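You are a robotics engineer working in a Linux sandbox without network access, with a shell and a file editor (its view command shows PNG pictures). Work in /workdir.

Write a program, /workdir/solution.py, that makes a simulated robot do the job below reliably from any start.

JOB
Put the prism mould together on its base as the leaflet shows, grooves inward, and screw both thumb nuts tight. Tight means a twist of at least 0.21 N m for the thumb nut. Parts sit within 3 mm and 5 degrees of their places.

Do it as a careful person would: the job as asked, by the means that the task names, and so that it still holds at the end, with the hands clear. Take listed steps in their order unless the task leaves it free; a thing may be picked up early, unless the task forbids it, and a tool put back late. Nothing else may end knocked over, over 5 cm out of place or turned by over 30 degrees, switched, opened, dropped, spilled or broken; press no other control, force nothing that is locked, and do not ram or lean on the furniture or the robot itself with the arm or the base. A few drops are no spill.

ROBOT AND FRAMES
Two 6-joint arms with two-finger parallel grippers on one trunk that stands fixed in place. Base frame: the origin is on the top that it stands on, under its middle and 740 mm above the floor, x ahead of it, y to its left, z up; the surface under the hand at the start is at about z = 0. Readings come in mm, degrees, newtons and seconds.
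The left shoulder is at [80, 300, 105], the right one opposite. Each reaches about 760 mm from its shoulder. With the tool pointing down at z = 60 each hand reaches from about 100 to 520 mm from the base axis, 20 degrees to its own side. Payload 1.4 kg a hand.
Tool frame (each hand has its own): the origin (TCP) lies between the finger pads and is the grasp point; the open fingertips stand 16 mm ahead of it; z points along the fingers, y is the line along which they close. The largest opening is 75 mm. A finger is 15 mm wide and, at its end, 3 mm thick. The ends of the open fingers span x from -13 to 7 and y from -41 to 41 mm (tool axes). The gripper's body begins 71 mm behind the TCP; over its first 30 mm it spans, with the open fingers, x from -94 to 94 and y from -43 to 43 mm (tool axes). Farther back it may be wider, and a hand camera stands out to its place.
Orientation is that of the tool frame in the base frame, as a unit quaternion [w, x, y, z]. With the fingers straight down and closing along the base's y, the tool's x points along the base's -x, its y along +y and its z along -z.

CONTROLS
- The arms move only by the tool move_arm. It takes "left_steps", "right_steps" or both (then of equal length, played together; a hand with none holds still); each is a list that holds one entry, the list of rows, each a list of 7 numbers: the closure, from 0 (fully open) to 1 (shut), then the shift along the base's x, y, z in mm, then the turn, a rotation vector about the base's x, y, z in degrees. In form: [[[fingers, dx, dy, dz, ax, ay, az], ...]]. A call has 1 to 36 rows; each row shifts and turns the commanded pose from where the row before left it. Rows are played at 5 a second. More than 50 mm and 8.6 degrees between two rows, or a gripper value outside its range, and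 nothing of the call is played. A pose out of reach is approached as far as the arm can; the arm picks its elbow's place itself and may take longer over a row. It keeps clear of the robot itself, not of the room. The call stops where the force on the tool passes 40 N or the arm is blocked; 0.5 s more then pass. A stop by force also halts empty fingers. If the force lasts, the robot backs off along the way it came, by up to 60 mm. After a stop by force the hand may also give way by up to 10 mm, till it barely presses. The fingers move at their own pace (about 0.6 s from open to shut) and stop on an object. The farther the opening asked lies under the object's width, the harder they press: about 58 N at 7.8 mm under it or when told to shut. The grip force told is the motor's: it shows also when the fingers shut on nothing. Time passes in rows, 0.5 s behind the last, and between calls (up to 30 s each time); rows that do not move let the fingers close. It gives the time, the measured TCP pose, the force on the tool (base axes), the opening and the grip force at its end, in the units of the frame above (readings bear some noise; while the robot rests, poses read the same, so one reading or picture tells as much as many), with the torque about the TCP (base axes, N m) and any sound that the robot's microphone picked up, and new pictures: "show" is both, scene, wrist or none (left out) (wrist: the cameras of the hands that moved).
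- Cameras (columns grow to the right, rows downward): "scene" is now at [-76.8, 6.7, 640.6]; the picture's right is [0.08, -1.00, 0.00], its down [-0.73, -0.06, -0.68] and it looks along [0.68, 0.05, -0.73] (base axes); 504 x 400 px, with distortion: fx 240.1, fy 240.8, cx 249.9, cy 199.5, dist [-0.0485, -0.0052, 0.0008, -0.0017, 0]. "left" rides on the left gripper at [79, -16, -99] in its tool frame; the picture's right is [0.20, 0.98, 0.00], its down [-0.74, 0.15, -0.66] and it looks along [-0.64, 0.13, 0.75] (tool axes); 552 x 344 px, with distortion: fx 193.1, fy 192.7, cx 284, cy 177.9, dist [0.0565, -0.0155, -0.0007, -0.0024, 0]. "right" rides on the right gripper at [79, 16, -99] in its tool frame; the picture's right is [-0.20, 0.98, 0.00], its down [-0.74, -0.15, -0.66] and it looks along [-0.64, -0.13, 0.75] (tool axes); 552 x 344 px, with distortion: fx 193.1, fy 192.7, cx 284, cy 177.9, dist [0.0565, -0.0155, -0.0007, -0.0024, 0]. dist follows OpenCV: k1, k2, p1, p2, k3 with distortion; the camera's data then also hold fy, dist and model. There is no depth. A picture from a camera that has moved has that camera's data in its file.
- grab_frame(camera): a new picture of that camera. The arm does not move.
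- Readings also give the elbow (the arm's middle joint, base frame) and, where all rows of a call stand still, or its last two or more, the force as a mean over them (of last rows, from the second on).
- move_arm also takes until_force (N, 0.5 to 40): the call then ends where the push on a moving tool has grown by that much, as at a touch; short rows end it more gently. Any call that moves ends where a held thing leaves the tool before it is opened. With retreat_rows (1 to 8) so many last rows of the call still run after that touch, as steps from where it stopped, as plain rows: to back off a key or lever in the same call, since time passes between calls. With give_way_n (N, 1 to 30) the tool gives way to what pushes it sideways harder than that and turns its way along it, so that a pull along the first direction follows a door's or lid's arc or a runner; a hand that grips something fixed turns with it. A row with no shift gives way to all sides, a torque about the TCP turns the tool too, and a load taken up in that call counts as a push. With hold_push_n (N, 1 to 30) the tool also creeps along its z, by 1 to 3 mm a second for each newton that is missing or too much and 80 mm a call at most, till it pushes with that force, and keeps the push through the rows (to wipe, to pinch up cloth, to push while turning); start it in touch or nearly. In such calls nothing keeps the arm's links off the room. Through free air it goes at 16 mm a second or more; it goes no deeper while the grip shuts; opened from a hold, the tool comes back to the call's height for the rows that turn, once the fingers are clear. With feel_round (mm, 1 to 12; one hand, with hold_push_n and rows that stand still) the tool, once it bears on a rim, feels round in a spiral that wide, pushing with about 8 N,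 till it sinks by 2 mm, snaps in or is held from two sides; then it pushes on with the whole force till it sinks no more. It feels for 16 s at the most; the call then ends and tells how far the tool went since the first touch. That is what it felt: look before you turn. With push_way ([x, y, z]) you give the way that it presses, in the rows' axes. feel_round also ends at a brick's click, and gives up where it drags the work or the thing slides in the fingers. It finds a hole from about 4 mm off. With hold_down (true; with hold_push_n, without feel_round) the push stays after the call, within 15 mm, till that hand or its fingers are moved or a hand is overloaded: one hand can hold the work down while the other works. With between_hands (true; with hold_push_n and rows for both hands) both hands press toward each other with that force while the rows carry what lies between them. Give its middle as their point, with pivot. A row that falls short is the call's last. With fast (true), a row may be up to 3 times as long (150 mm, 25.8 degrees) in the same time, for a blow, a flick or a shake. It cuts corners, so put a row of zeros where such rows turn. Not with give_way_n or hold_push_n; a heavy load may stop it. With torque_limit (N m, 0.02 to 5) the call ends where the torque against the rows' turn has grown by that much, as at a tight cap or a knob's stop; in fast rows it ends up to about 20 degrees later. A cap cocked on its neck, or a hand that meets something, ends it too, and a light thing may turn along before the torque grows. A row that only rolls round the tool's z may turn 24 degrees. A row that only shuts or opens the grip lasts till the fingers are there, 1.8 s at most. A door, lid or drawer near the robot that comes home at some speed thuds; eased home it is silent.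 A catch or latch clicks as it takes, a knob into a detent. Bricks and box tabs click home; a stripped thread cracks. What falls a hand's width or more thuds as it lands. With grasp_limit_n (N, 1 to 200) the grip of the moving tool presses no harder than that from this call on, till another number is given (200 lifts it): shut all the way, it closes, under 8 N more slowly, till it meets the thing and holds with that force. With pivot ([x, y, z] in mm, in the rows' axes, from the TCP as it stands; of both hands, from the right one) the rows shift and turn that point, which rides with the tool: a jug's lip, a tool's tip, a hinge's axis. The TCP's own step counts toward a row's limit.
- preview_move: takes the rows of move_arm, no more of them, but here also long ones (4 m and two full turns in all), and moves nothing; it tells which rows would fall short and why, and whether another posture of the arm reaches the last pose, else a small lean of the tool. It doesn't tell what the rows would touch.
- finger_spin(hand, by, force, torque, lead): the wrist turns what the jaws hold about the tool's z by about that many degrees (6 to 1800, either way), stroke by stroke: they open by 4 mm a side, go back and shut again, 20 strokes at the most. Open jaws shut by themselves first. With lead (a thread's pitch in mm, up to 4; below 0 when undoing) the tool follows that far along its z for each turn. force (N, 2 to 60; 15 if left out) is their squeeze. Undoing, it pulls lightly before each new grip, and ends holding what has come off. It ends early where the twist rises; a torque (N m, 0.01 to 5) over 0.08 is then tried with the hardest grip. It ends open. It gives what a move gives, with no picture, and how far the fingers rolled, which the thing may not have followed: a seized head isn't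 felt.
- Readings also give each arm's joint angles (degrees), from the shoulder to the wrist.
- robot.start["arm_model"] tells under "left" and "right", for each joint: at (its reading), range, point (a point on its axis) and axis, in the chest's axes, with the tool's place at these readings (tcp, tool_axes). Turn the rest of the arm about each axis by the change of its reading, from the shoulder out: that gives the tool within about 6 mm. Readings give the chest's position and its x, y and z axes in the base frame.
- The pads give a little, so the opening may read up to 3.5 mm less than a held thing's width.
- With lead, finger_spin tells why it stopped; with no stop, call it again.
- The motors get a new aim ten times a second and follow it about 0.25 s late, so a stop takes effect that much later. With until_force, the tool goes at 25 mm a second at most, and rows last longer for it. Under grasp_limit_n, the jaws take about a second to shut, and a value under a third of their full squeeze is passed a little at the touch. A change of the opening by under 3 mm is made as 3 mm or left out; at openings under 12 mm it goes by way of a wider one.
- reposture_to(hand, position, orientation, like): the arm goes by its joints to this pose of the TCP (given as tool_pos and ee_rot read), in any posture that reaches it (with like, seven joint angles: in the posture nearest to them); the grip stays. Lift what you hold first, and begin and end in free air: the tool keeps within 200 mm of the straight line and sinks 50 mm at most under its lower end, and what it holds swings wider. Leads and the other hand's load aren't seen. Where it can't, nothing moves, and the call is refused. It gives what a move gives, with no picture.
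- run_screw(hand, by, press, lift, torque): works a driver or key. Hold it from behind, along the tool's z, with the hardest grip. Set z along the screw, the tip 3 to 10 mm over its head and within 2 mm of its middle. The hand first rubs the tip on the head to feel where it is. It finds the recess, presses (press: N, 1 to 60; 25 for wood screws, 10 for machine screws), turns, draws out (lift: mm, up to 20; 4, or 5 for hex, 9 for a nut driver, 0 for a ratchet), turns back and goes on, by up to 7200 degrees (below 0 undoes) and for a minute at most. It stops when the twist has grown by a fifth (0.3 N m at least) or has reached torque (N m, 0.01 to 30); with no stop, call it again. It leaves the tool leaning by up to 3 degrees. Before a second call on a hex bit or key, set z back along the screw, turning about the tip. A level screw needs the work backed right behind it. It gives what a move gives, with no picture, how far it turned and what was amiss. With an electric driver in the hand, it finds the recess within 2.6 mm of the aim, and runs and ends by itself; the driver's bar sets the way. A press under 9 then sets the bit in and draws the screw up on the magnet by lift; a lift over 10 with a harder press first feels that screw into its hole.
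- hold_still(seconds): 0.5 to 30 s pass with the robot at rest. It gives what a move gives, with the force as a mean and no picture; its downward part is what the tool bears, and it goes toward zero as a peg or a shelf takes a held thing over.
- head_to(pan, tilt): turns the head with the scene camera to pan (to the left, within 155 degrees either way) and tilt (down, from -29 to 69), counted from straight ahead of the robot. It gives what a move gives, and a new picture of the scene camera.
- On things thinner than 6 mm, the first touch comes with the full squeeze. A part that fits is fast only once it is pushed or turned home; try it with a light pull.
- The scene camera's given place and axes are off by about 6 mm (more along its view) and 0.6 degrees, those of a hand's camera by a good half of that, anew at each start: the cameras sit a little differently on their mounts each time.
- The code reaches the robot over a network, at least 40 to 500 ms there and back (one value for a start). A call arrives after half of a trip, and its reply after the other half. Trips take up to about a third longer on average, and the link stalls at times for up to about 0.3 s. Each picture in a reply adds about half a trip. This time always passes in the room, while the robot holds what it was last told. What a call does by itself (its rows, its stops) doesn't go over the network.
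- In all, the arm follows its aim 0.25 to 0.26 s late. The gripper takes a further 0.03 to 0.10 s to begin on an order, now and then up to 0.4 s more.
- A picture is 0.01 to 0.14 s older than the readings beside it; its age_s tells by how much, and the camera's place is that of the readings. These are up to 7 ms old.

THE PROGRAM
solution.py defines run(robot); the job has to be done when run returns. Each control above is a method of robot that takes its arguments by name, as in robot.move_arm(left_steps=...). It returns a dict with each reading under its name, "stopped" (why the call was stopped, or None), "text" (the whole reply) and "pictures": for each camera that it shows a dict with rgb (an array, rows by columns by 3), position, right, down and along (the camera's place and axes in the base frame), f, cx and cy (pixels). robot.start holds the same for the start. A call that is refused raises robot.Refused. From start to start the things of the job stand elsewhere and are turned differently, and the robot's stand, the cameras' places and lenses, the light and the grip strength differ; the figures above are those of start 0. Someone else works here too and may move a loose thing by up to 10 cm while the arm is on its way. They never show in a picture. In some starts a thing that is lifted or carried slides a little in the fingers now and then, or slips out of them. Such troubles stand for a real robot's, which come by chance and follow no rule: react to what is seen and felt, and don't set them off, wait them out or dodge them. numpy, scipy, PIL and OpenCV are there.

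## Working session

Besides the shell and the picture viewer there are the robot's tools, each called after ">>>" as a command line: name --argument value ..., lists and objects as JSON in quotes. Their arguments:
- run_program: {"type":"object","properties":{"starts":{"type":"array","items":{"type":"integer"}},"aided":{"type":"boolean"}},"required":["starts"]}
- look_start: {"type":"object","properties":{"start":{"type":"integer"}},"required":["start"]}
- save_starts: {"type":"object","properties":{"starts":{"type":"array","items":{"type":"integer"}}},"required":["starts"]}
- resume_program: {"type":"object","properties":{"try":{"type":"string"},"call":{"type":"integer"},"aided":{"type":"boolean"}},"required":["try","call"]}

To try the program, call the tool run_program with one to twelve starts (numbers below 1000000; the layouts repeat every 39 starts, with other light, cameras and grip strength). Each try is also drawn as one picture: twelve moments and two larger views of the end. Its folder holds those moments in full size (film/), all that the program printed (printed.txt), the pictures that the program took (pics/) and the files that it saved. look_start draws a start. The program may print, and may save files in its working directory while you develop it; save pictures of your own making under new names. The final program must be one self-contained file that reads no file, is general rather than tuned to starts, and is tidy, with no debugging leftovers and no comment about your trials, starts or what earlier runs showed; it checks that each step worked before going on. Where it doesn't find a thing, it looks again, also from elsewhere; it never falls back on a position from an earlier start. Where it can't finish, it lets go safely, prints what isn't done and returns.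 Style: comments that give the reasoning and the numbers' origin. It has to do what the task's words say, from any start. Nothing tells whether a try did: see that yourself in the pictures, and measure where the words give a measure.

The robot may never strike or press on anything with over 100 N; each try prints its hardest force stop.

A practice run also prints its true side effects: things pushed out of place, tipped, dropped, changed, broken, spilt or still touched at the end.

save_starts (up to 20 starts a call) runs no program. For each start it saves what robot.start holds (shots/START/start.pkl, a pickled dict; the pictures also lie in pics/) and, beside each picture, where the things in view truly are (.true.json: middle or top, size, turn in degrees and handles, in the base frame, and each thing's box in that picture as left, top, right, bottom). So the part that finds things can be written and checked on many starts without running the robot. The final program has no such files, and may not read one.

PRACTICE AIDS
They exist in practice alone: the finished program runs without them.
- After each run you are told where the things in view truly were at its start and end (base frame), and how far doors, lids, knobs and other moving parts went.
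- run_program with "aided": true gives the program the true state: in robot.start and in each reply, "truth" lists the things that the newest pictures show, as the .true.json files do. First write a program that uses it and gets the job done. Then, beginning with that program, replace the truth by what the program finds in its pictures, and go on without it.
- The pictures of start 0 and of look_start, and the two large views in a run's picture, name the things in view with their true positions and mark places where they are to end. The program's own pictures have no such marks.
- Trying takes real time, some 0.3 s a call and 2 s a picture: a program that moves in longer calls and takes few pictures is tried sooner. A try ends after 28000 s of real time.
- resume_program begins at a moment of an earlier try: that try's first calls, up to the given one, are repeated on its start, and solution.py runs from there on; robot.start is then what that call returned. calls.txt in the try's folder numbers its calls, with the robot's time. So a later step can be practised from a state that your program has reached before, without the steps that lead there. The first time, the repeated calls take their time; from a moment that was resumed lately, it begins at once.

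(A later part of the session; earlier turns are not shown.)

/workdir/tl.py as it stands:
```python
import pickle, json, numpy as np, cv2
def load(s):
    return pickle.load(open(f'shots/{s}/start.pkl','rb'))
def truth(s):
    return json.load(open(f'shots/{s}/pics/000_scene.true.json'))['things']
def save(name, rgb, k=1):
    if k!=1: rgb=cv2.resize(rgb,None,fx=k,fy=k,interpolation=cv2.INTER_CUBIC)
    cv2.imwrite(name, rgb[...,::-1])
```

View /workdir/v/g0.png

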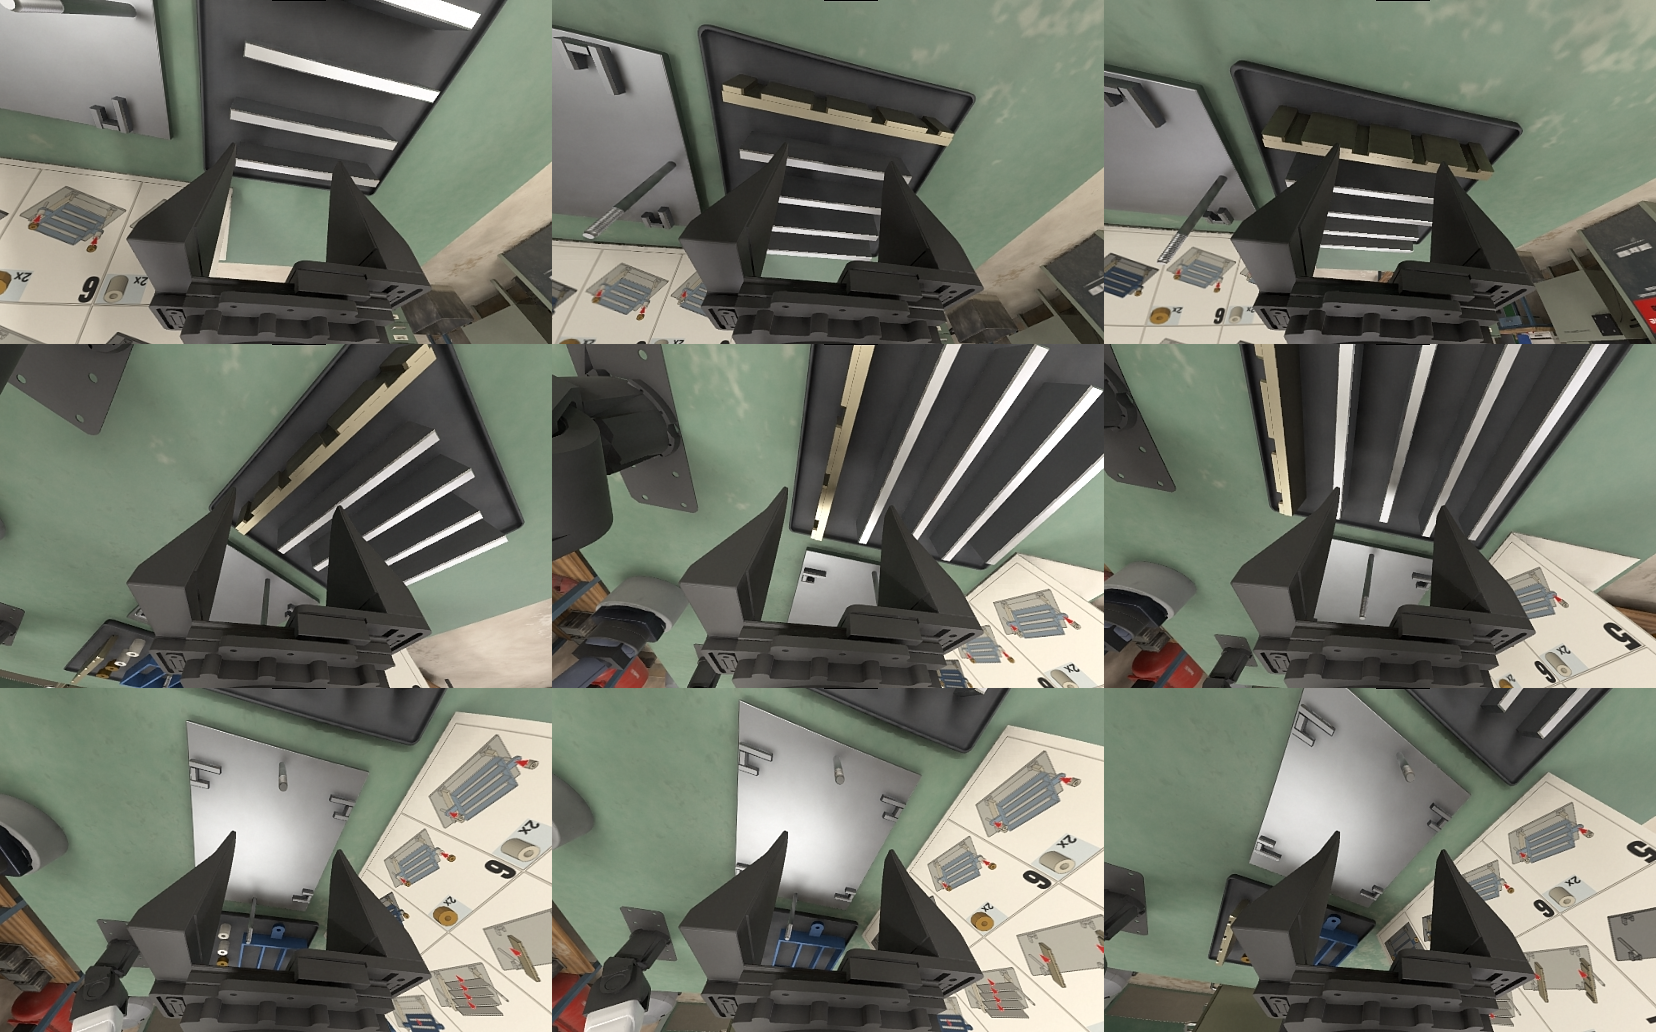

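View /workdir/v/g1.png

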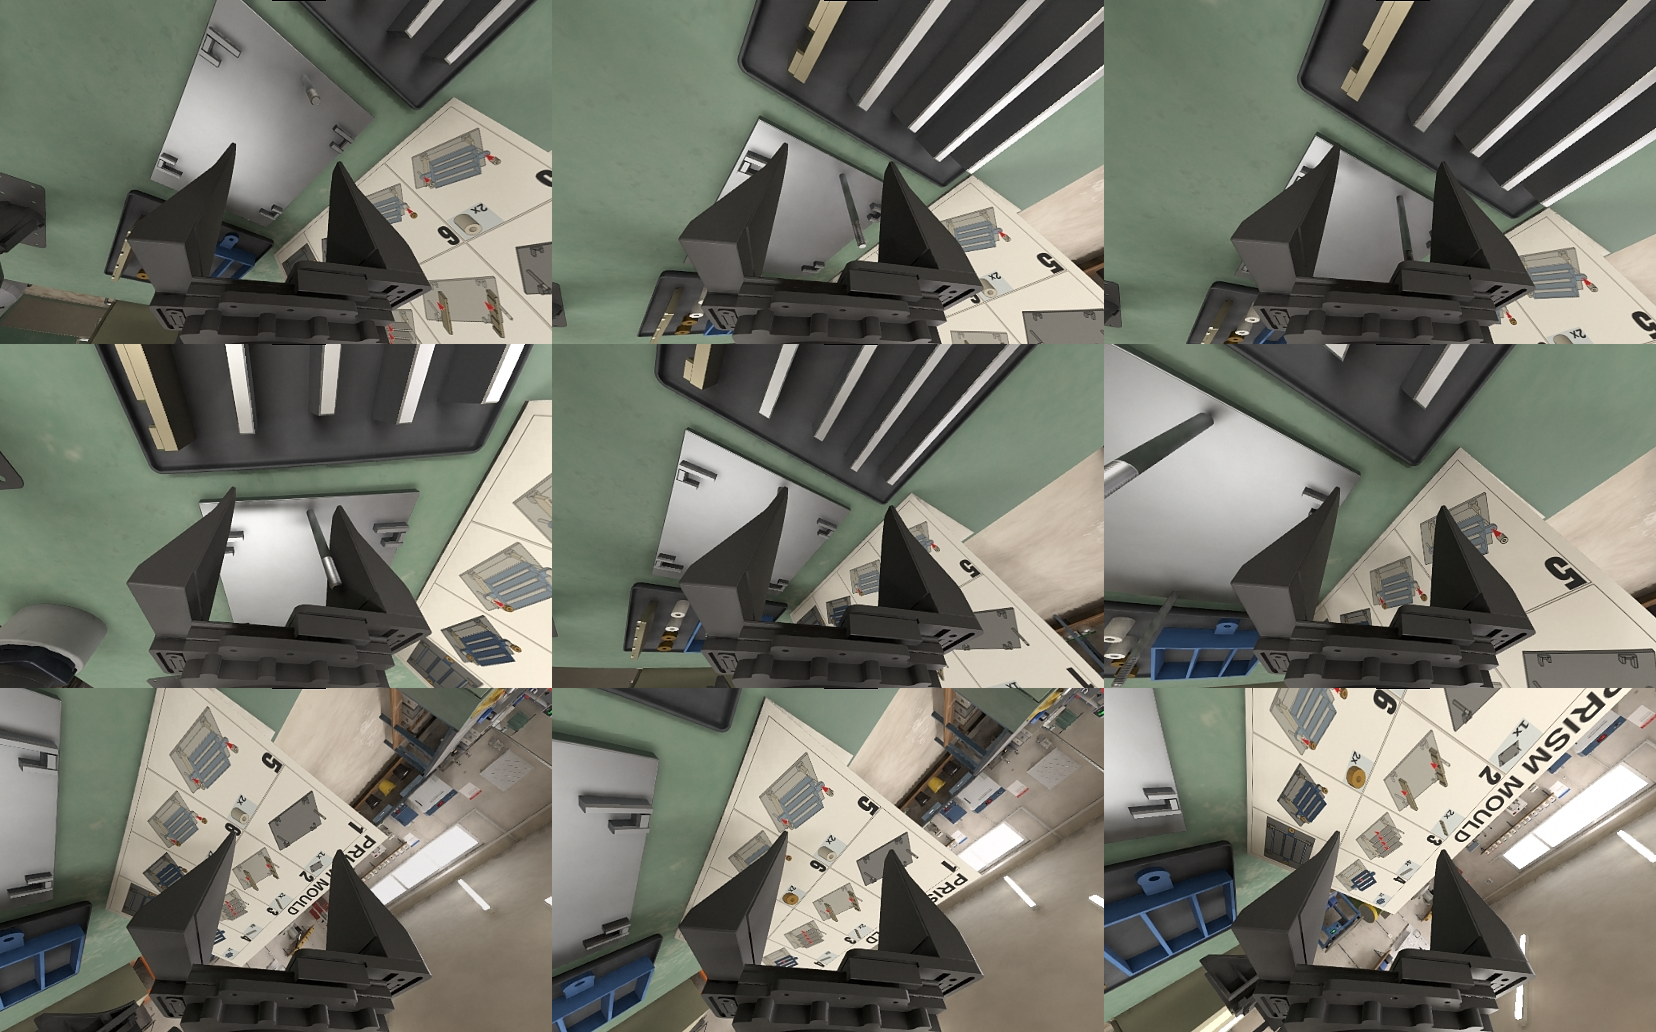

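View /workdir/v/g2.png

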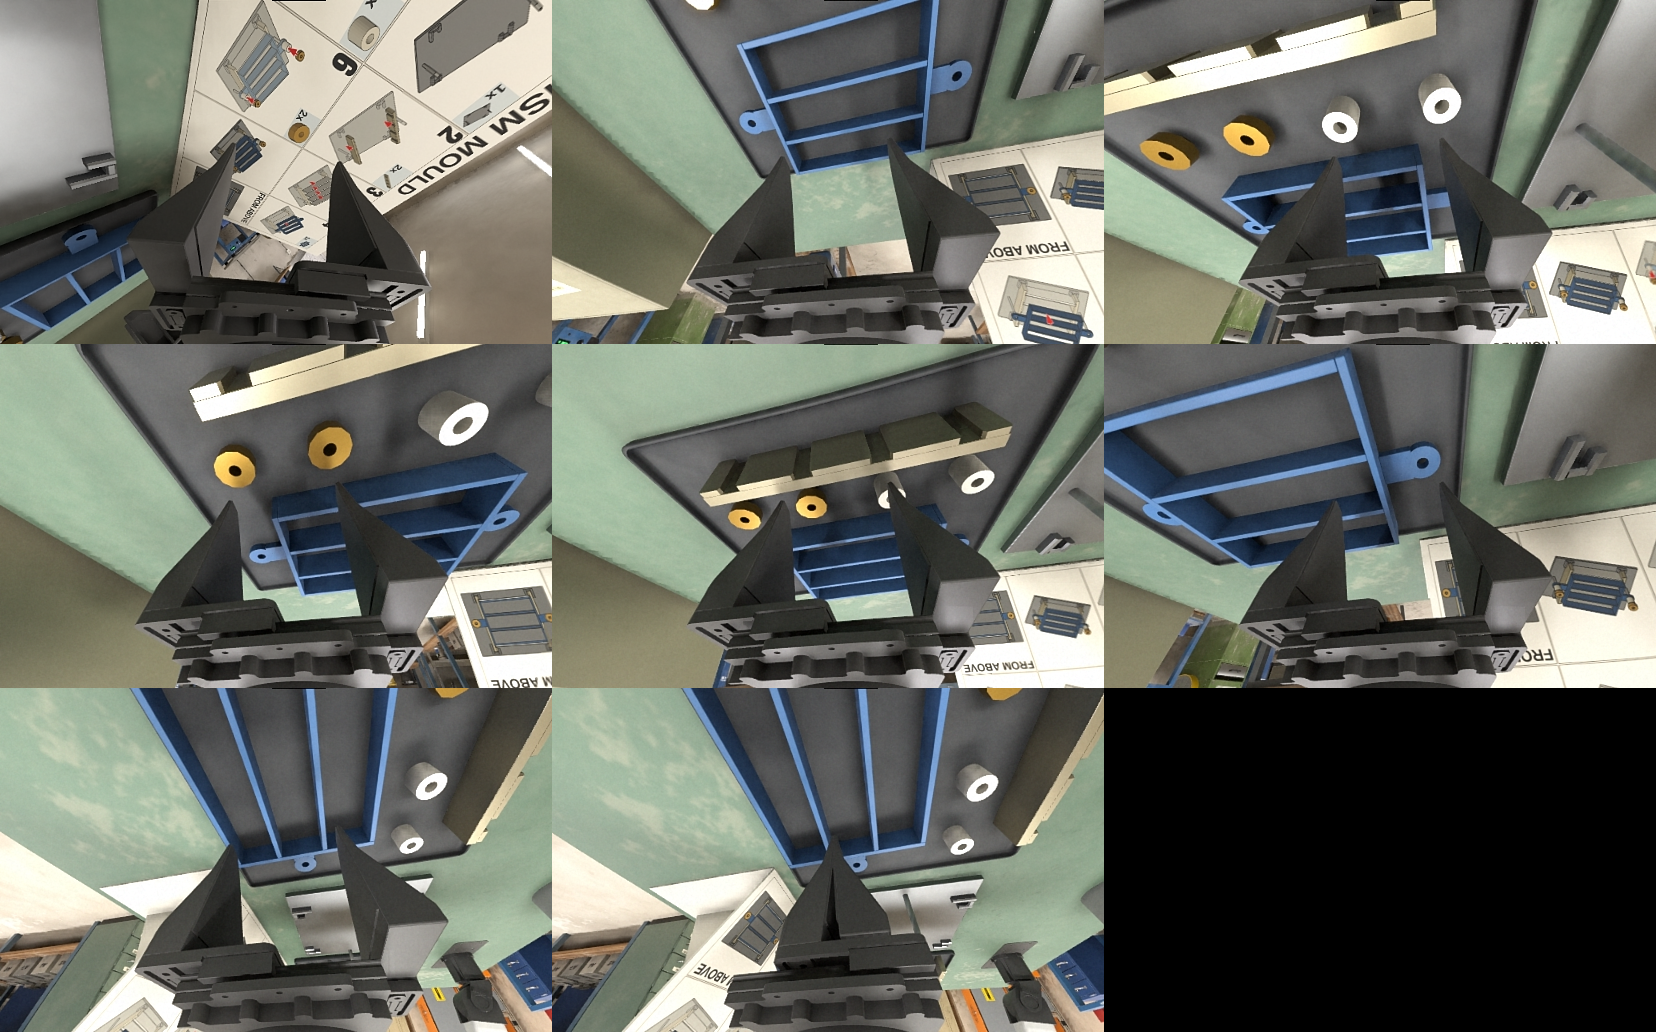

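```bash
cd /workdir; cat > kin.py <<'EOF'
import numpy as np
from scipy.spatial.transform import Rotation as Rot
def quatR(q): return Rot.from_quat([q[1],q[2],q[3],q[0]]).as_matrix()
def rot(v):
    v=np.asarray(v,float); a=np.linalg.norm(v)
    if a<1e-12: return np.eye(3)
    x,y,z=v/a; K=np.array([[0,-z,y],[z,0,-x],[-y,x,0]])
    return np.eye(3)+np.sin(a)*K+(1-np.cos(a))*K@K
def logR(R): return Rot.from_matrix(R).as_rotvec()
def pose(R,p):
    T=np.eye(4); T[:3,:3]=R; T[:3,3]=p; return T
DOWN=np.diag([-1.,1,-1])
def ori(yaw=0,pitch=0,roll=0):
    return rot([0,0,np.radians(yaw)])@rot([0,np.radians(pitch),0])@rot([np.radians(roll),0,0])@DOWN
J=[0,1,3,4,5,6]
class Kin:
    def __init__(s,start,h):
        m=start['arm_model'][h]; c=np.array(start['chest position'])
        s.at=np.array(m['at'])[J]; s.rng=np.array(m['range'])[J]
        s.pt=np.array(m['point'])[J]+c; s.ax=np.array(m['axis'])[J]; s.ax/=np.linalg.norm(s.ax,axis=1)[:,None]
        s.T0=pose(Rot.from_matrix(np.array(m['tool_axes']).T).as_matrix(),np.array(m['tcp'])+c)
    def fk(s,q,jac=False):
        T=np.eye(4); P=[];A=[]
        for i in range(6):
            P.append(T[:3,:3]@s.pt[i]+T[:3,3]); A.append(T[:3,:3]@s.ax[i])
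            R=rot(s.ax[i]*np.radians(q[i]-s.at[i])); T=T@pose(R,s.pt[i]-R@s.pt[i])
        T=T@s.T0
        if not jac: return T
        P=np.array(P);A=np.array(A)
        return T,np.vstack([np.cross(A,T[:3,3]-P).T*np.pi/180,A.T])
    def ik(s,T,q=None):
        q=np.array(s.at if q is None else q,float)
        for _ in range(60):
            F,Jm=s.fk(q,True)
            e=np.r_[T[:3,3]-F[:3,3],np.degrees(logR(T[:3,:3]@F[:3,:3].T))]
            if np.abs(e).max()<1e-4: break
            d=np.linalg.solve(Jm.T@Jm+1e-4*np.eye(6),Jm.T@e)
            q+=d*min(1,15/np.abs(d).max())
        return q
EOF
python3 -c "
from tl import *; from kin import *
np.set_printoptions(precision=2,suppress=True,linewidth=200)
L=pickle.load(open('runs/004_start0/log.pkl','rb'))
st=load(0); K={h:Kin(st,h) for h in ('left','right')}
for i,(tag,h,p,R,r) in enumerate(L[:-1:2]):
    q=np.array(r[h+'_joint angles'])[J]; T=K[h].fk(q)
    s=''
    if h in r['pictures']:
        c=r['pictures'][h]; Rt=quatR(r[h+'_ee_rot'])
        s=Rt.T@(c['position']-r[h+'_tool_pos']), Rt.T@c['along']*100
    print(i,T[:3,3]-r[h+'_tool_pos'],np.degrees(logR(T[:3,:3]@quatR(r[h+'_ee_rot']).T)),s)
for s in range(4):
  st=load(s)
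  for h in ('left','right'):
    k=Kin(st,h); T,Jm=k.fk(np.array([0,0,90,90,90,0.]),True); 
    c=st['pictures'][h]; Rt=quatR(st[h+'_ee_rot'])
    print(h,T[:3,3],np.degrees(logR(T[:3,:3]@DOWN)),Rt.T@(c['position']-st[h+'_tool_pos']), Rt.T@c['along']*100,c['cx'],c['cy'],c['fy'],c['dist']*100)
k=K['left']
print('j4 for tool down')
for z in (30,60,100,120,140,160,180):
    print(z,[round(k.ik(pose(ori(),[60+r,300,z]))[3]) for r in range(120,561,40)])
"
```

```text
0 [-0.2  -0.33 -0.16] [ 0.04  0.01 -0.12] (array([ 78.26, -16.88, -98.92]), array([-64.14,  13.34,  75.55]))
1 [-0.3   0.01 -0.21] [ 0.01  0.03 -0.01] (array([ 78.62, -16.83, -98.74]), array([-64.14,  13.31,  75.57]))
2 [-0.1  -0.07 -0.08] [-0.05 -0.06  0.08] (array([ 78.42, -16.56, -98.99]), array([-64.29,  13.21,  75.44]))
3 [ 0.1   0.14 -0.19] [ 0.   -0.05 -0.06] (array([ 78.75, -15.82, -98.82]), array([-64.4 ,  13.12,  75.38]))
4 [-0.27  0.04  0.16] [-0.02  0.02 -0.04] (array([ 78.53, -16.04, -99.26]), array([-64.32,  13.23,  75.43]))
5 [-0.14  0.05 -0.33] [-0.    0.08  0.16] (array([ 78.33, -16.48, -98.98]), array([-64.23,  13.29,  75.49]))
6 [-0.22  0.34  0.11] [-0.05  0.06 -0.04] (array([ 78.71, -15.76, -98.89]), array([-64.32,  13.06,  75.44]))
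7 [-0.17 -0.11 -0.36] [ 0.01 -0.04  0.04] 
8 [-0.19  0.14 -0.17] [-0.09  0.05  0.09] 
9 [ 0.19  0.2  -0.39] [ 0.02 -0.04  0.08] 
10 [-0.07  0.56 -0.51] [ 0.01 -0.04  0.01] (array([ 79.03, -16.69, -98.79]), array([-64.33,  13.29,  75.4 ]))
11 [-0.47 -0.06 -0.66] [ 0.15  0.11 -0.06] (array([ 78.79, -16.08, -98.8 ]), array([-64.26,  13.12,  75.49]))
12 [-0.06 -0.2  -0.2 ] [-0.01  0.04 -0.01] (array([  79.06,   16.52, -100.06]), array([-64.07, -13.3 ,  75.62]))
13 [-0.14 -0.13  0.01] [ 0.02  0.1  -0.08] (array([ 79.06,  16.76, -99.95]), array([-64.07, -13.31,  75.61]))
14 [-0.11  0.12 -0.28] [-0.09 -0.02  0.05] (array([ 79.4 ,  16.76, -99.49]), array([-64.14, -13.36,  75.55]))
15 [-0.07  0.21  0.07] [ 0.09  0.01 -0.11] (array([ 78.68,  16.92, -99.67]), array([-64.31, -13.25,  75.42]))
left [280.82 300.   188.64] [-0.  0.  0.] [ 78.26 -16.98 -98.92] [-64.12  13.41  75.56] 284.0 177.9 192.7 [ 5.65 -1.55 -0.07 -0.24  0.  ]
right [ 280.83 -300.04  188.67] [-0.   -0.01  0.  ] [ 79.38  16.99 -99.92] [-64.16 -13.32  75.53] 284.0 177.9 192.7 [ 5.65 -1.55 -0.07 -0.24  0.  ]
left [280.84 300.   188.7 ] [ 0. -0. -0.] [ 78.49 -17.12 -98.69] [-64.38  13.27  75.37] 284.0 177.9 192.7 [ 5.65 -1.55 -0.07 -0.24  0.  ]
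right [ 280.91 -300.04  188.73] [ 0.   -0.01  0.01] [ 79.01  17.04 -99.69] [-64.27 -13.24  75.46] 284.0 177.9 192.7 [ 5.65 -1.55 -0.07 -0.24  0.  ]
left [280.99 300.15 188.55] [-0.    0.   -0.01] [ 78.92 -15.66 -98.89] [-64.28  13.17  75.46] 284.0 177.9 192.7 [ 5.65 -1.55 -0.07 -0.24  0.  ]
right [ 281.02 -299.8   188.52] [ 0.    0.01 -0.  ] [ 79.04  15.54 -99.85] [-64.39 -13.37  75.34] 284.0 177.9 192.7 [ 5.65 -1.55 -0.07 -0.24  0.  ]
left [280.85 300.08 188.57] [ 0. -0.  0.] [ 78.22 -16.47 -99.1 ] [-64.2   13.37  75.5 ] 284.0 177.9 192.7 [ 5.65 -1.55 -0.07 -0.24  0.  ]
right [ 280.86 -299.93  188.67] [-0.   -0.   -0.01] [ 79.53  16.08 -99.57] [-64.4  -13.25  75.34] 284.0 177.9 192.7 [ 5.65 -1.55 -0.07 -0.24  0.  ]
j4 for tool down
30 [57, 54, 53, 54, 55, 58, 63, 69, 78, 92, 91, 90]
60 [65, 62, 61, 61, 62, 65, 69, 75, 86, 95, 94, 92]
100 [75, 72, 70, 70, 71, 74, 78, 85, 95, 99, 97, 96]
120 [79, 76, 75, 74, 75, 78, 83, 90, 103, 101, 99, 98]
140 [84, 81, 79, 79, 80, 83, 88, 97, 105, 103, 101, 99]
160 [88, 85, 84, 83, 85, 88, 93, 108, 107, 104, 102, 101]
180 [92, 90, 88, 88, 90, 93, 100, 111, 108, 106, 104, 102]
```

```bash
cd /workdir; cat > dev.py <<'EOF'
import numpy as np, pickle, re
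from kin import *
np.set_printoptions(precision=2,suppress=True,linewidth=200)
class Dev:
    def __init__(s,robot,start=None):
        s.r=robot; s.LOG=[]; st=robot.start
        s.K={h:Kin(start or st,h) for h in ('left','right')}
        s.cmd={h:pose(quatR(st[h+'_ee_rot']),st[h+'_tool_pos']) for h in s.K}
        s.g={h:0 for h in s.K}; s.last=st
    def meas(s,h): return pose(quatR(s.last[h+'_ee_rot']),s.last[h+'_tool_pos'])
    def go(s,h,p,R=None,g=None,show=None,tag='',still=1,v=25,quiet=False,**kw):
        if g is not None: s.g[h]=g
        g=s.g[h]; T0=s.cmd[h]
        if R is None: R=T0[:3,:3]
        T=pose(R,p); q=s.K[h].ik(T); rg=s.K[h].rng
        if (q<rg[:,0]+2).any() or (q>rg[:,1]-2).any() or np.linalg.norm(s.K[h].fk(q)[:3,3]-p)>.5: print('UNREACH',tag,p,q); return
        d=T[:3,3]-T0[:3,3]; w=np.degrees(logR(R@T0[:3,:3].T))
        n=int(max(1,np.ceil(np.linalg.norm(d)/v),np.ceil(np.linalg.norm(w)/6)))
        rows=[[g,*map(float,d/n),*map(float,w/n)]]*n+[[g,0,0,0,0,0,0]]*still
        kw[h+'_steps']=[rows]
        if show: kw['show']=show
        r=s.r.move_arm(**kw); s.cmd[h]=T; s.last=r
        s.LOG.append((tag,h,T,q,r))
        M=s.meas(h)
        t=[l for l in r['text'].split('\n') if not re.match(r'(t:|left_|right_|chest|head|left joints|right joints)',l)]
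        if not quiet or t: print(tag,h,np.array(p),'err',M[:3,3]-p,'dq',np.array(r[h+'_joint angles'])[J]-q,r[h+'_force'],r[h+'_grip_width'],r['stopped'] or '',r['t'],t or '')
        return r
    def cam(s,h,c,R,**kw):
        m=np.array([79,-16 if h=='left' else 16,-99.])
        return s.go(h,np.array(c)-R@m,R,**kw)
    def dump(s): pickle.dump(s.LOG,open('log.pkl','wb'))
EOF
cat > solution.py <<'EOF'
import sys; sys.path.insert(0,'/workdir')
from dev import *
def run(robot):
    D=Dev(robot); go=D.go; W='wrist'
    go('left',[330,280,140],ori())
    go('left',[330,60,140],ori(),show=W,tag='base')
    go('left',[330,44,110],ori(),show=W,tag='base')
    go('left',[300,70,70],ori(),show=W,tag='base')
    go('left',[300,70,50],ori(0,10),show=W,tag='base')
    go('left',[300,70,70],ori(-40,10),show=W,tag='base')
    go('left',[320,50,70],ori(-60,0),show=W,tag='base')
    go('left',[320,50,70],ori(-20,0),show=W,tag='base')
    go('left',[320,50,70],ori(30,0),show=W,tag='base')
    go('left',[320,60,70],ori(60,0),show=W,tag='base')
    go('left',[370,70,70],ori(30,-10),show=W,tag='base')
    go('left',[400,70,55],ori(0,-10),show=W,tag='base')
    go('left',[300,70,70],ori(0,0))
    go('left',[220,100,70],ori(0,-15),show=W,tag='base')
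    go('left',[220,128,45],ori(0,-30),show=W,tag='base')
    go('left',[250,100,70],ori(0,0),show=W,tag='base')
    go('left',[270,100,70],ori(40,0),show=W,tag='base')
    go('left',[250,70,70],ori(0,0),show=W,tag='base')
    p=np.array([320,50,70.])
    go('left',p,ori(0,0),show=W,tag='h0')
    for ax in range(3):
        for i,st in enumerate([1]*6+[-1]*12+[1]*6):
            p[ax]+=st*1.5
            go('left',p.copy(),still=0,show=W if i%3==2 else None,tag='hy%d'%ax)
    go('left',[330,60,140],ori())
    go('left',[330,300,140],ori())
    go('right',[330,-280,140],ori())
    go('right',[330,0,140],ori(),show=W,tag='base')
    go('right',[330,30,110],ori(),show=W,tag='base')
    go('right',[300,20,70],ori(),show=W,tag='base')
    go('right',[300,20,70],ori(40,10),show=W,tag='base')
    go('right',[320,40,70],ori(60,0),show=W,tag='base')
    go('right',[320,30,70],ori(-30,0),show=W,tag='base')
    go('right',[370,20,70],ori(-30,-10),show=W,tag='base')
    go('right',[300,20,70],ori(0,0))
    go('right',[220,-10,70],ori(0,-15),show=W,tag='base')
    go('right',[220,-40,45],ori(0,-30),show=W,tag='base')
    go('right',[220,-40,100],ori(0,0))
    go('right',[280,-210,90],ori(0,0),show=W,tag='tray')
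    go('right',[280,-230,70],ori(0,0),show=W,tag='tray')
    go('right',[280,-330,70],ori(0,0),show=W,tag='tray')
    go('right',[310,-330,65],ori(0,20),show=W,tag='tray')
    go('right',[310,-240,65],ori(0,20),show=W,tag='tray')
    go('right',[260,-280,80],ori(0,0),show=W,tag='tray')
    go('right',[400,-200,70],ori(0,0),show=W,tag='tray')
    go('right',[420,-280,100],ori(0,0),show=W,tag='tray')
    go('right',[400,-350,70],ori(0,0),show=W,tag='tray')
    go('right',[400,-340,70],ori(70,0),show=W,tag='tray')
    go('right',[400,-200,70],ori(70,0),show=W,tag='tray')
    go('right',[400,-180,70],ori(-70,0),show=W,tag='tray')
    D.dump()
EOF
```

```text
(no output)
```

>>> run_program --starts '[0]'

```text
start 0: the program ran to its end; ended at 138 s after 112 calls; force stops 0; side effects: none; picture: runs/005_start0/film.png
truly, at the start (base frame, mm): prism mould base middle [336.0, 44.0, 51.0], turned -91.0 degrees; mould wall middle [290.0, 326.0, 24.0], turned -90.0 degrees; mould wall middle [340.0, 334.0, 24.0], turned -90.0 degrees; mould wall middle [390.0, 326.0, 24.0], turned -90.0 degrees; mould wall middle [440.0, 334.0, 24.0], turned -90.0 degrees; grooved end plate middle [240.0, 330.0, 24.0], turned 0.0 degrees; grooved end plate middle [238.0, -280.0, 24.0], turned 0.0 degrees; filling hopper middle [398.0, -280.0, 18.0], turned -90.0 degrees; spacer collar middle [283.0, -180.0, 16.0], turned -90.0 degrees; spacer collar middle [283.0, -245.0, 16.0], turned -90.0 degrees; thumb nut middle [283.0, -315.0, 12.0], turned -90.0 degrees; thumb nut middle [283.0, -380.0, 12.0], turned -90.0 degrees; wall tray middle [345.0, 330.0, 6.0], turned -90.0 degrees; hopper tray middle [345.0, -280.0, 6.0], turned -90.0 degrees; prism mould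 leaflet middle [606.0, 36.0, 133.0], turned -90.0 degrees
truly, at the end (base frame, mm): prism mould base middle [340.0, 75.0, 51.0], turned -92.0 degrees; mould wall middle [290.0, 328.0, 24.0], turned -90.0 degrees; mould wall middle [340.0, 335.0, 24.0], turned -90.0 degrees; mould wall middle [390.0, 327.0, 24.0], turned -90.0 degrees; mould wall middle [440.0, 335.0, 24.0], turned -90.0 degrees; grooved end plate middle [240.0, 332.0, 24.0], turned 0.0 degrees; grooved end plate middle [238.0, -280.0, 24.0], turned 0.0 degrees; filling hopper middle [398.0, -280.0, 18.0], turned -90.0 degrees; spacer collar middle [283.0, -180.0, 16.0], turned -90.0 degrees; spacer collar middle [283.0, -245.0, 16.0], turned -90.0 degrees; thumb nut middle [283.0, -315.0, 12.0], turned -90.0 degrees; thumb nut middle [283.0, -380.0, 12.0], turned -90.0 degrees; hopper tray middle [345.0, -280.0, 6.0], turned -90.0 degrees; wall tray middle [345.0, 332.0, 6.0], turned -91.0 degrees; prism mould leaflet middle [606.0, 36.0, 133.0], turned -90.0 degrees
truly, parts that move: chest of test sheets this monday drawer slides from 0 (shut) to 260 (open) mm: 0 at the start, 0 to 0 on the way, 0 at the end
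H base [330, 30, 110] [46.41 46.55 42.58 90.88 90.   46.41]
base right [300  20  70] err [  1.3 -25.8   5.4] dq [-1.6  -1.8   1.78  2.81  2.3  -1.2 ] [-2.1, -8.9, 0.5] 74.9  97.2 
UNREACH base [300, 20, 70] [51.12 54.25 40.43 95.14 88.08 10.96]
base right [320  40  70] err [-1.5 -3.7  5.3] dq [-0.07 -1.03  0.73  0.49  0.5   1.13] [-3.6, -3.8, -1.8] 74.9  100.2 
base right [320  30  70] err [ 1.8  2.7 -8.3] dq [ 0.28  1.59 -0.77 -0.43  0.3  -1.52] [4.3, 3.7, 0.3] 74.9  104.0 
base right [370  20  70] err [-4.4  3.2  3.9] dq [ 0.39 -1.52  1.63 -1.06 -0.71  0.52] [-3.8, -4.1, -1.3] 74.9  105.4 
 right [300  20  70] err [ 3.  -3.  -9.3] dq [-0.5   1.5  -0.12  0.21  0.5   0.9 ] [4.2, 2.9, 0.9] 74.9  107.4 
base right [220 -10  70] err [-2.5 -0.9 -2.5] dq [-0.17  0.8  -0.42  0.78 -1.   -0.83] [1.1, 2.3, 0.9] 74.9  109.0 
base right [220 -40  45] err [-2.  -1.2 -3.3] dq [-0.42  1.05 -0.77  1.16 -1.3  -0.43] [1.4, 3.1, 0.1] 74.9  110.3 
 right [220 -40 100] err [ 0.  -0.9 -0.7] dq [ 0.44 -1.1   1.35 -1.16  1.    0.83] [-2.1, -1.9, -1.0] 74.9  112.1 
tray right [ 280 -210   90] err [ 0.7  0.8 -0.6] dq [ 0.28  0.96 -0.7   0.63  0.5   0.98] [2.5, 1.1, 0.8] 74.9  114.5 
tray right [ 280 -230   70] err [-1.   0.8  0.2] dq [ 0.35  0.77 -0.65  0.98  0.4   0.75] [2.3, 1.4, 0.1] 74.9  115.7 
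tray right [ 280 -330   70] err [-1.4  0.9  0.6] dq [ 0.27  0.38 -0.39  0.81  0.4   1.07] [0.4, 0.2, 0.0] 74.9  117.3 
tray right [ 310 -330   65] err [-1.  -0.3 -0.5] dq [-0.38 -1.02  1.17 -1.09 -0.48 -0.28] [-2.6, -0.8, -1.5] 74.9  118.9 
tray right [ 310 -240   65] err [-1.9 -3.3  0.2] dq [-0.08 -1.28  1.4  -1.06  0.63 -0.6 ] [-3.6, -0.8, -1.0] 74.9  120.5 
tray right [ 260 -280   80] err [0.9 3.8 2.9] dq [ 0.51  0.53 -1.09  0.95 -0.4   1.  ] [1.1, 0.5, 1.1] 74.9  122.2 
tray right [ 400 -200   70] err [-1.4 -1.3  2.9] dq [-0.29 -1.55  1.54 -1.   -0.5  -0.5 ] [-4.7, -1.2, -0.8] 74.9  124.5 
tray right [ 420 -280  100] err [-1.7  2.6  3.9] dq [ 0.26 -1.74  1.57 -1.14 -0.2   0.86] [-3.6, 0.0, -1.8] 74.9  126.0 
tray right [ 400 -350   70] err [-0.7  2.4 -4.5] dq [ 0.21  1.26 -0.65  0.78  0.    0.91] [3.4, -0.3, 0.7] 74.9  127.7 
tray right [ 400 -340   70] err [-1.9 -2.4 -3. ] dq [-0.61  1.5  -1.2   1.3  -0.1   1.19] [4.0, -0.5, -0.2] 74.9  130.8 
tray right [ 400 -200   70] err [-1.6 -2.2  1.7] dq [-0.39 -1.18  1.26 -0.59 -0.5  -0.9 ] [-3.5, -2.2, -0.6] 74.9  132.8 
tray right [ 400 -180   70] err [-1.5  1.7 -4.4] dq [ 0.11  1.4  -0.81  0.8  -0.4  -1.29] [3.6, 1.8, 0.6] 74.9  138.4
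```

```bash
cd /workdir; ls runs
```

```text
002_start1
004_start0
005_start0
```

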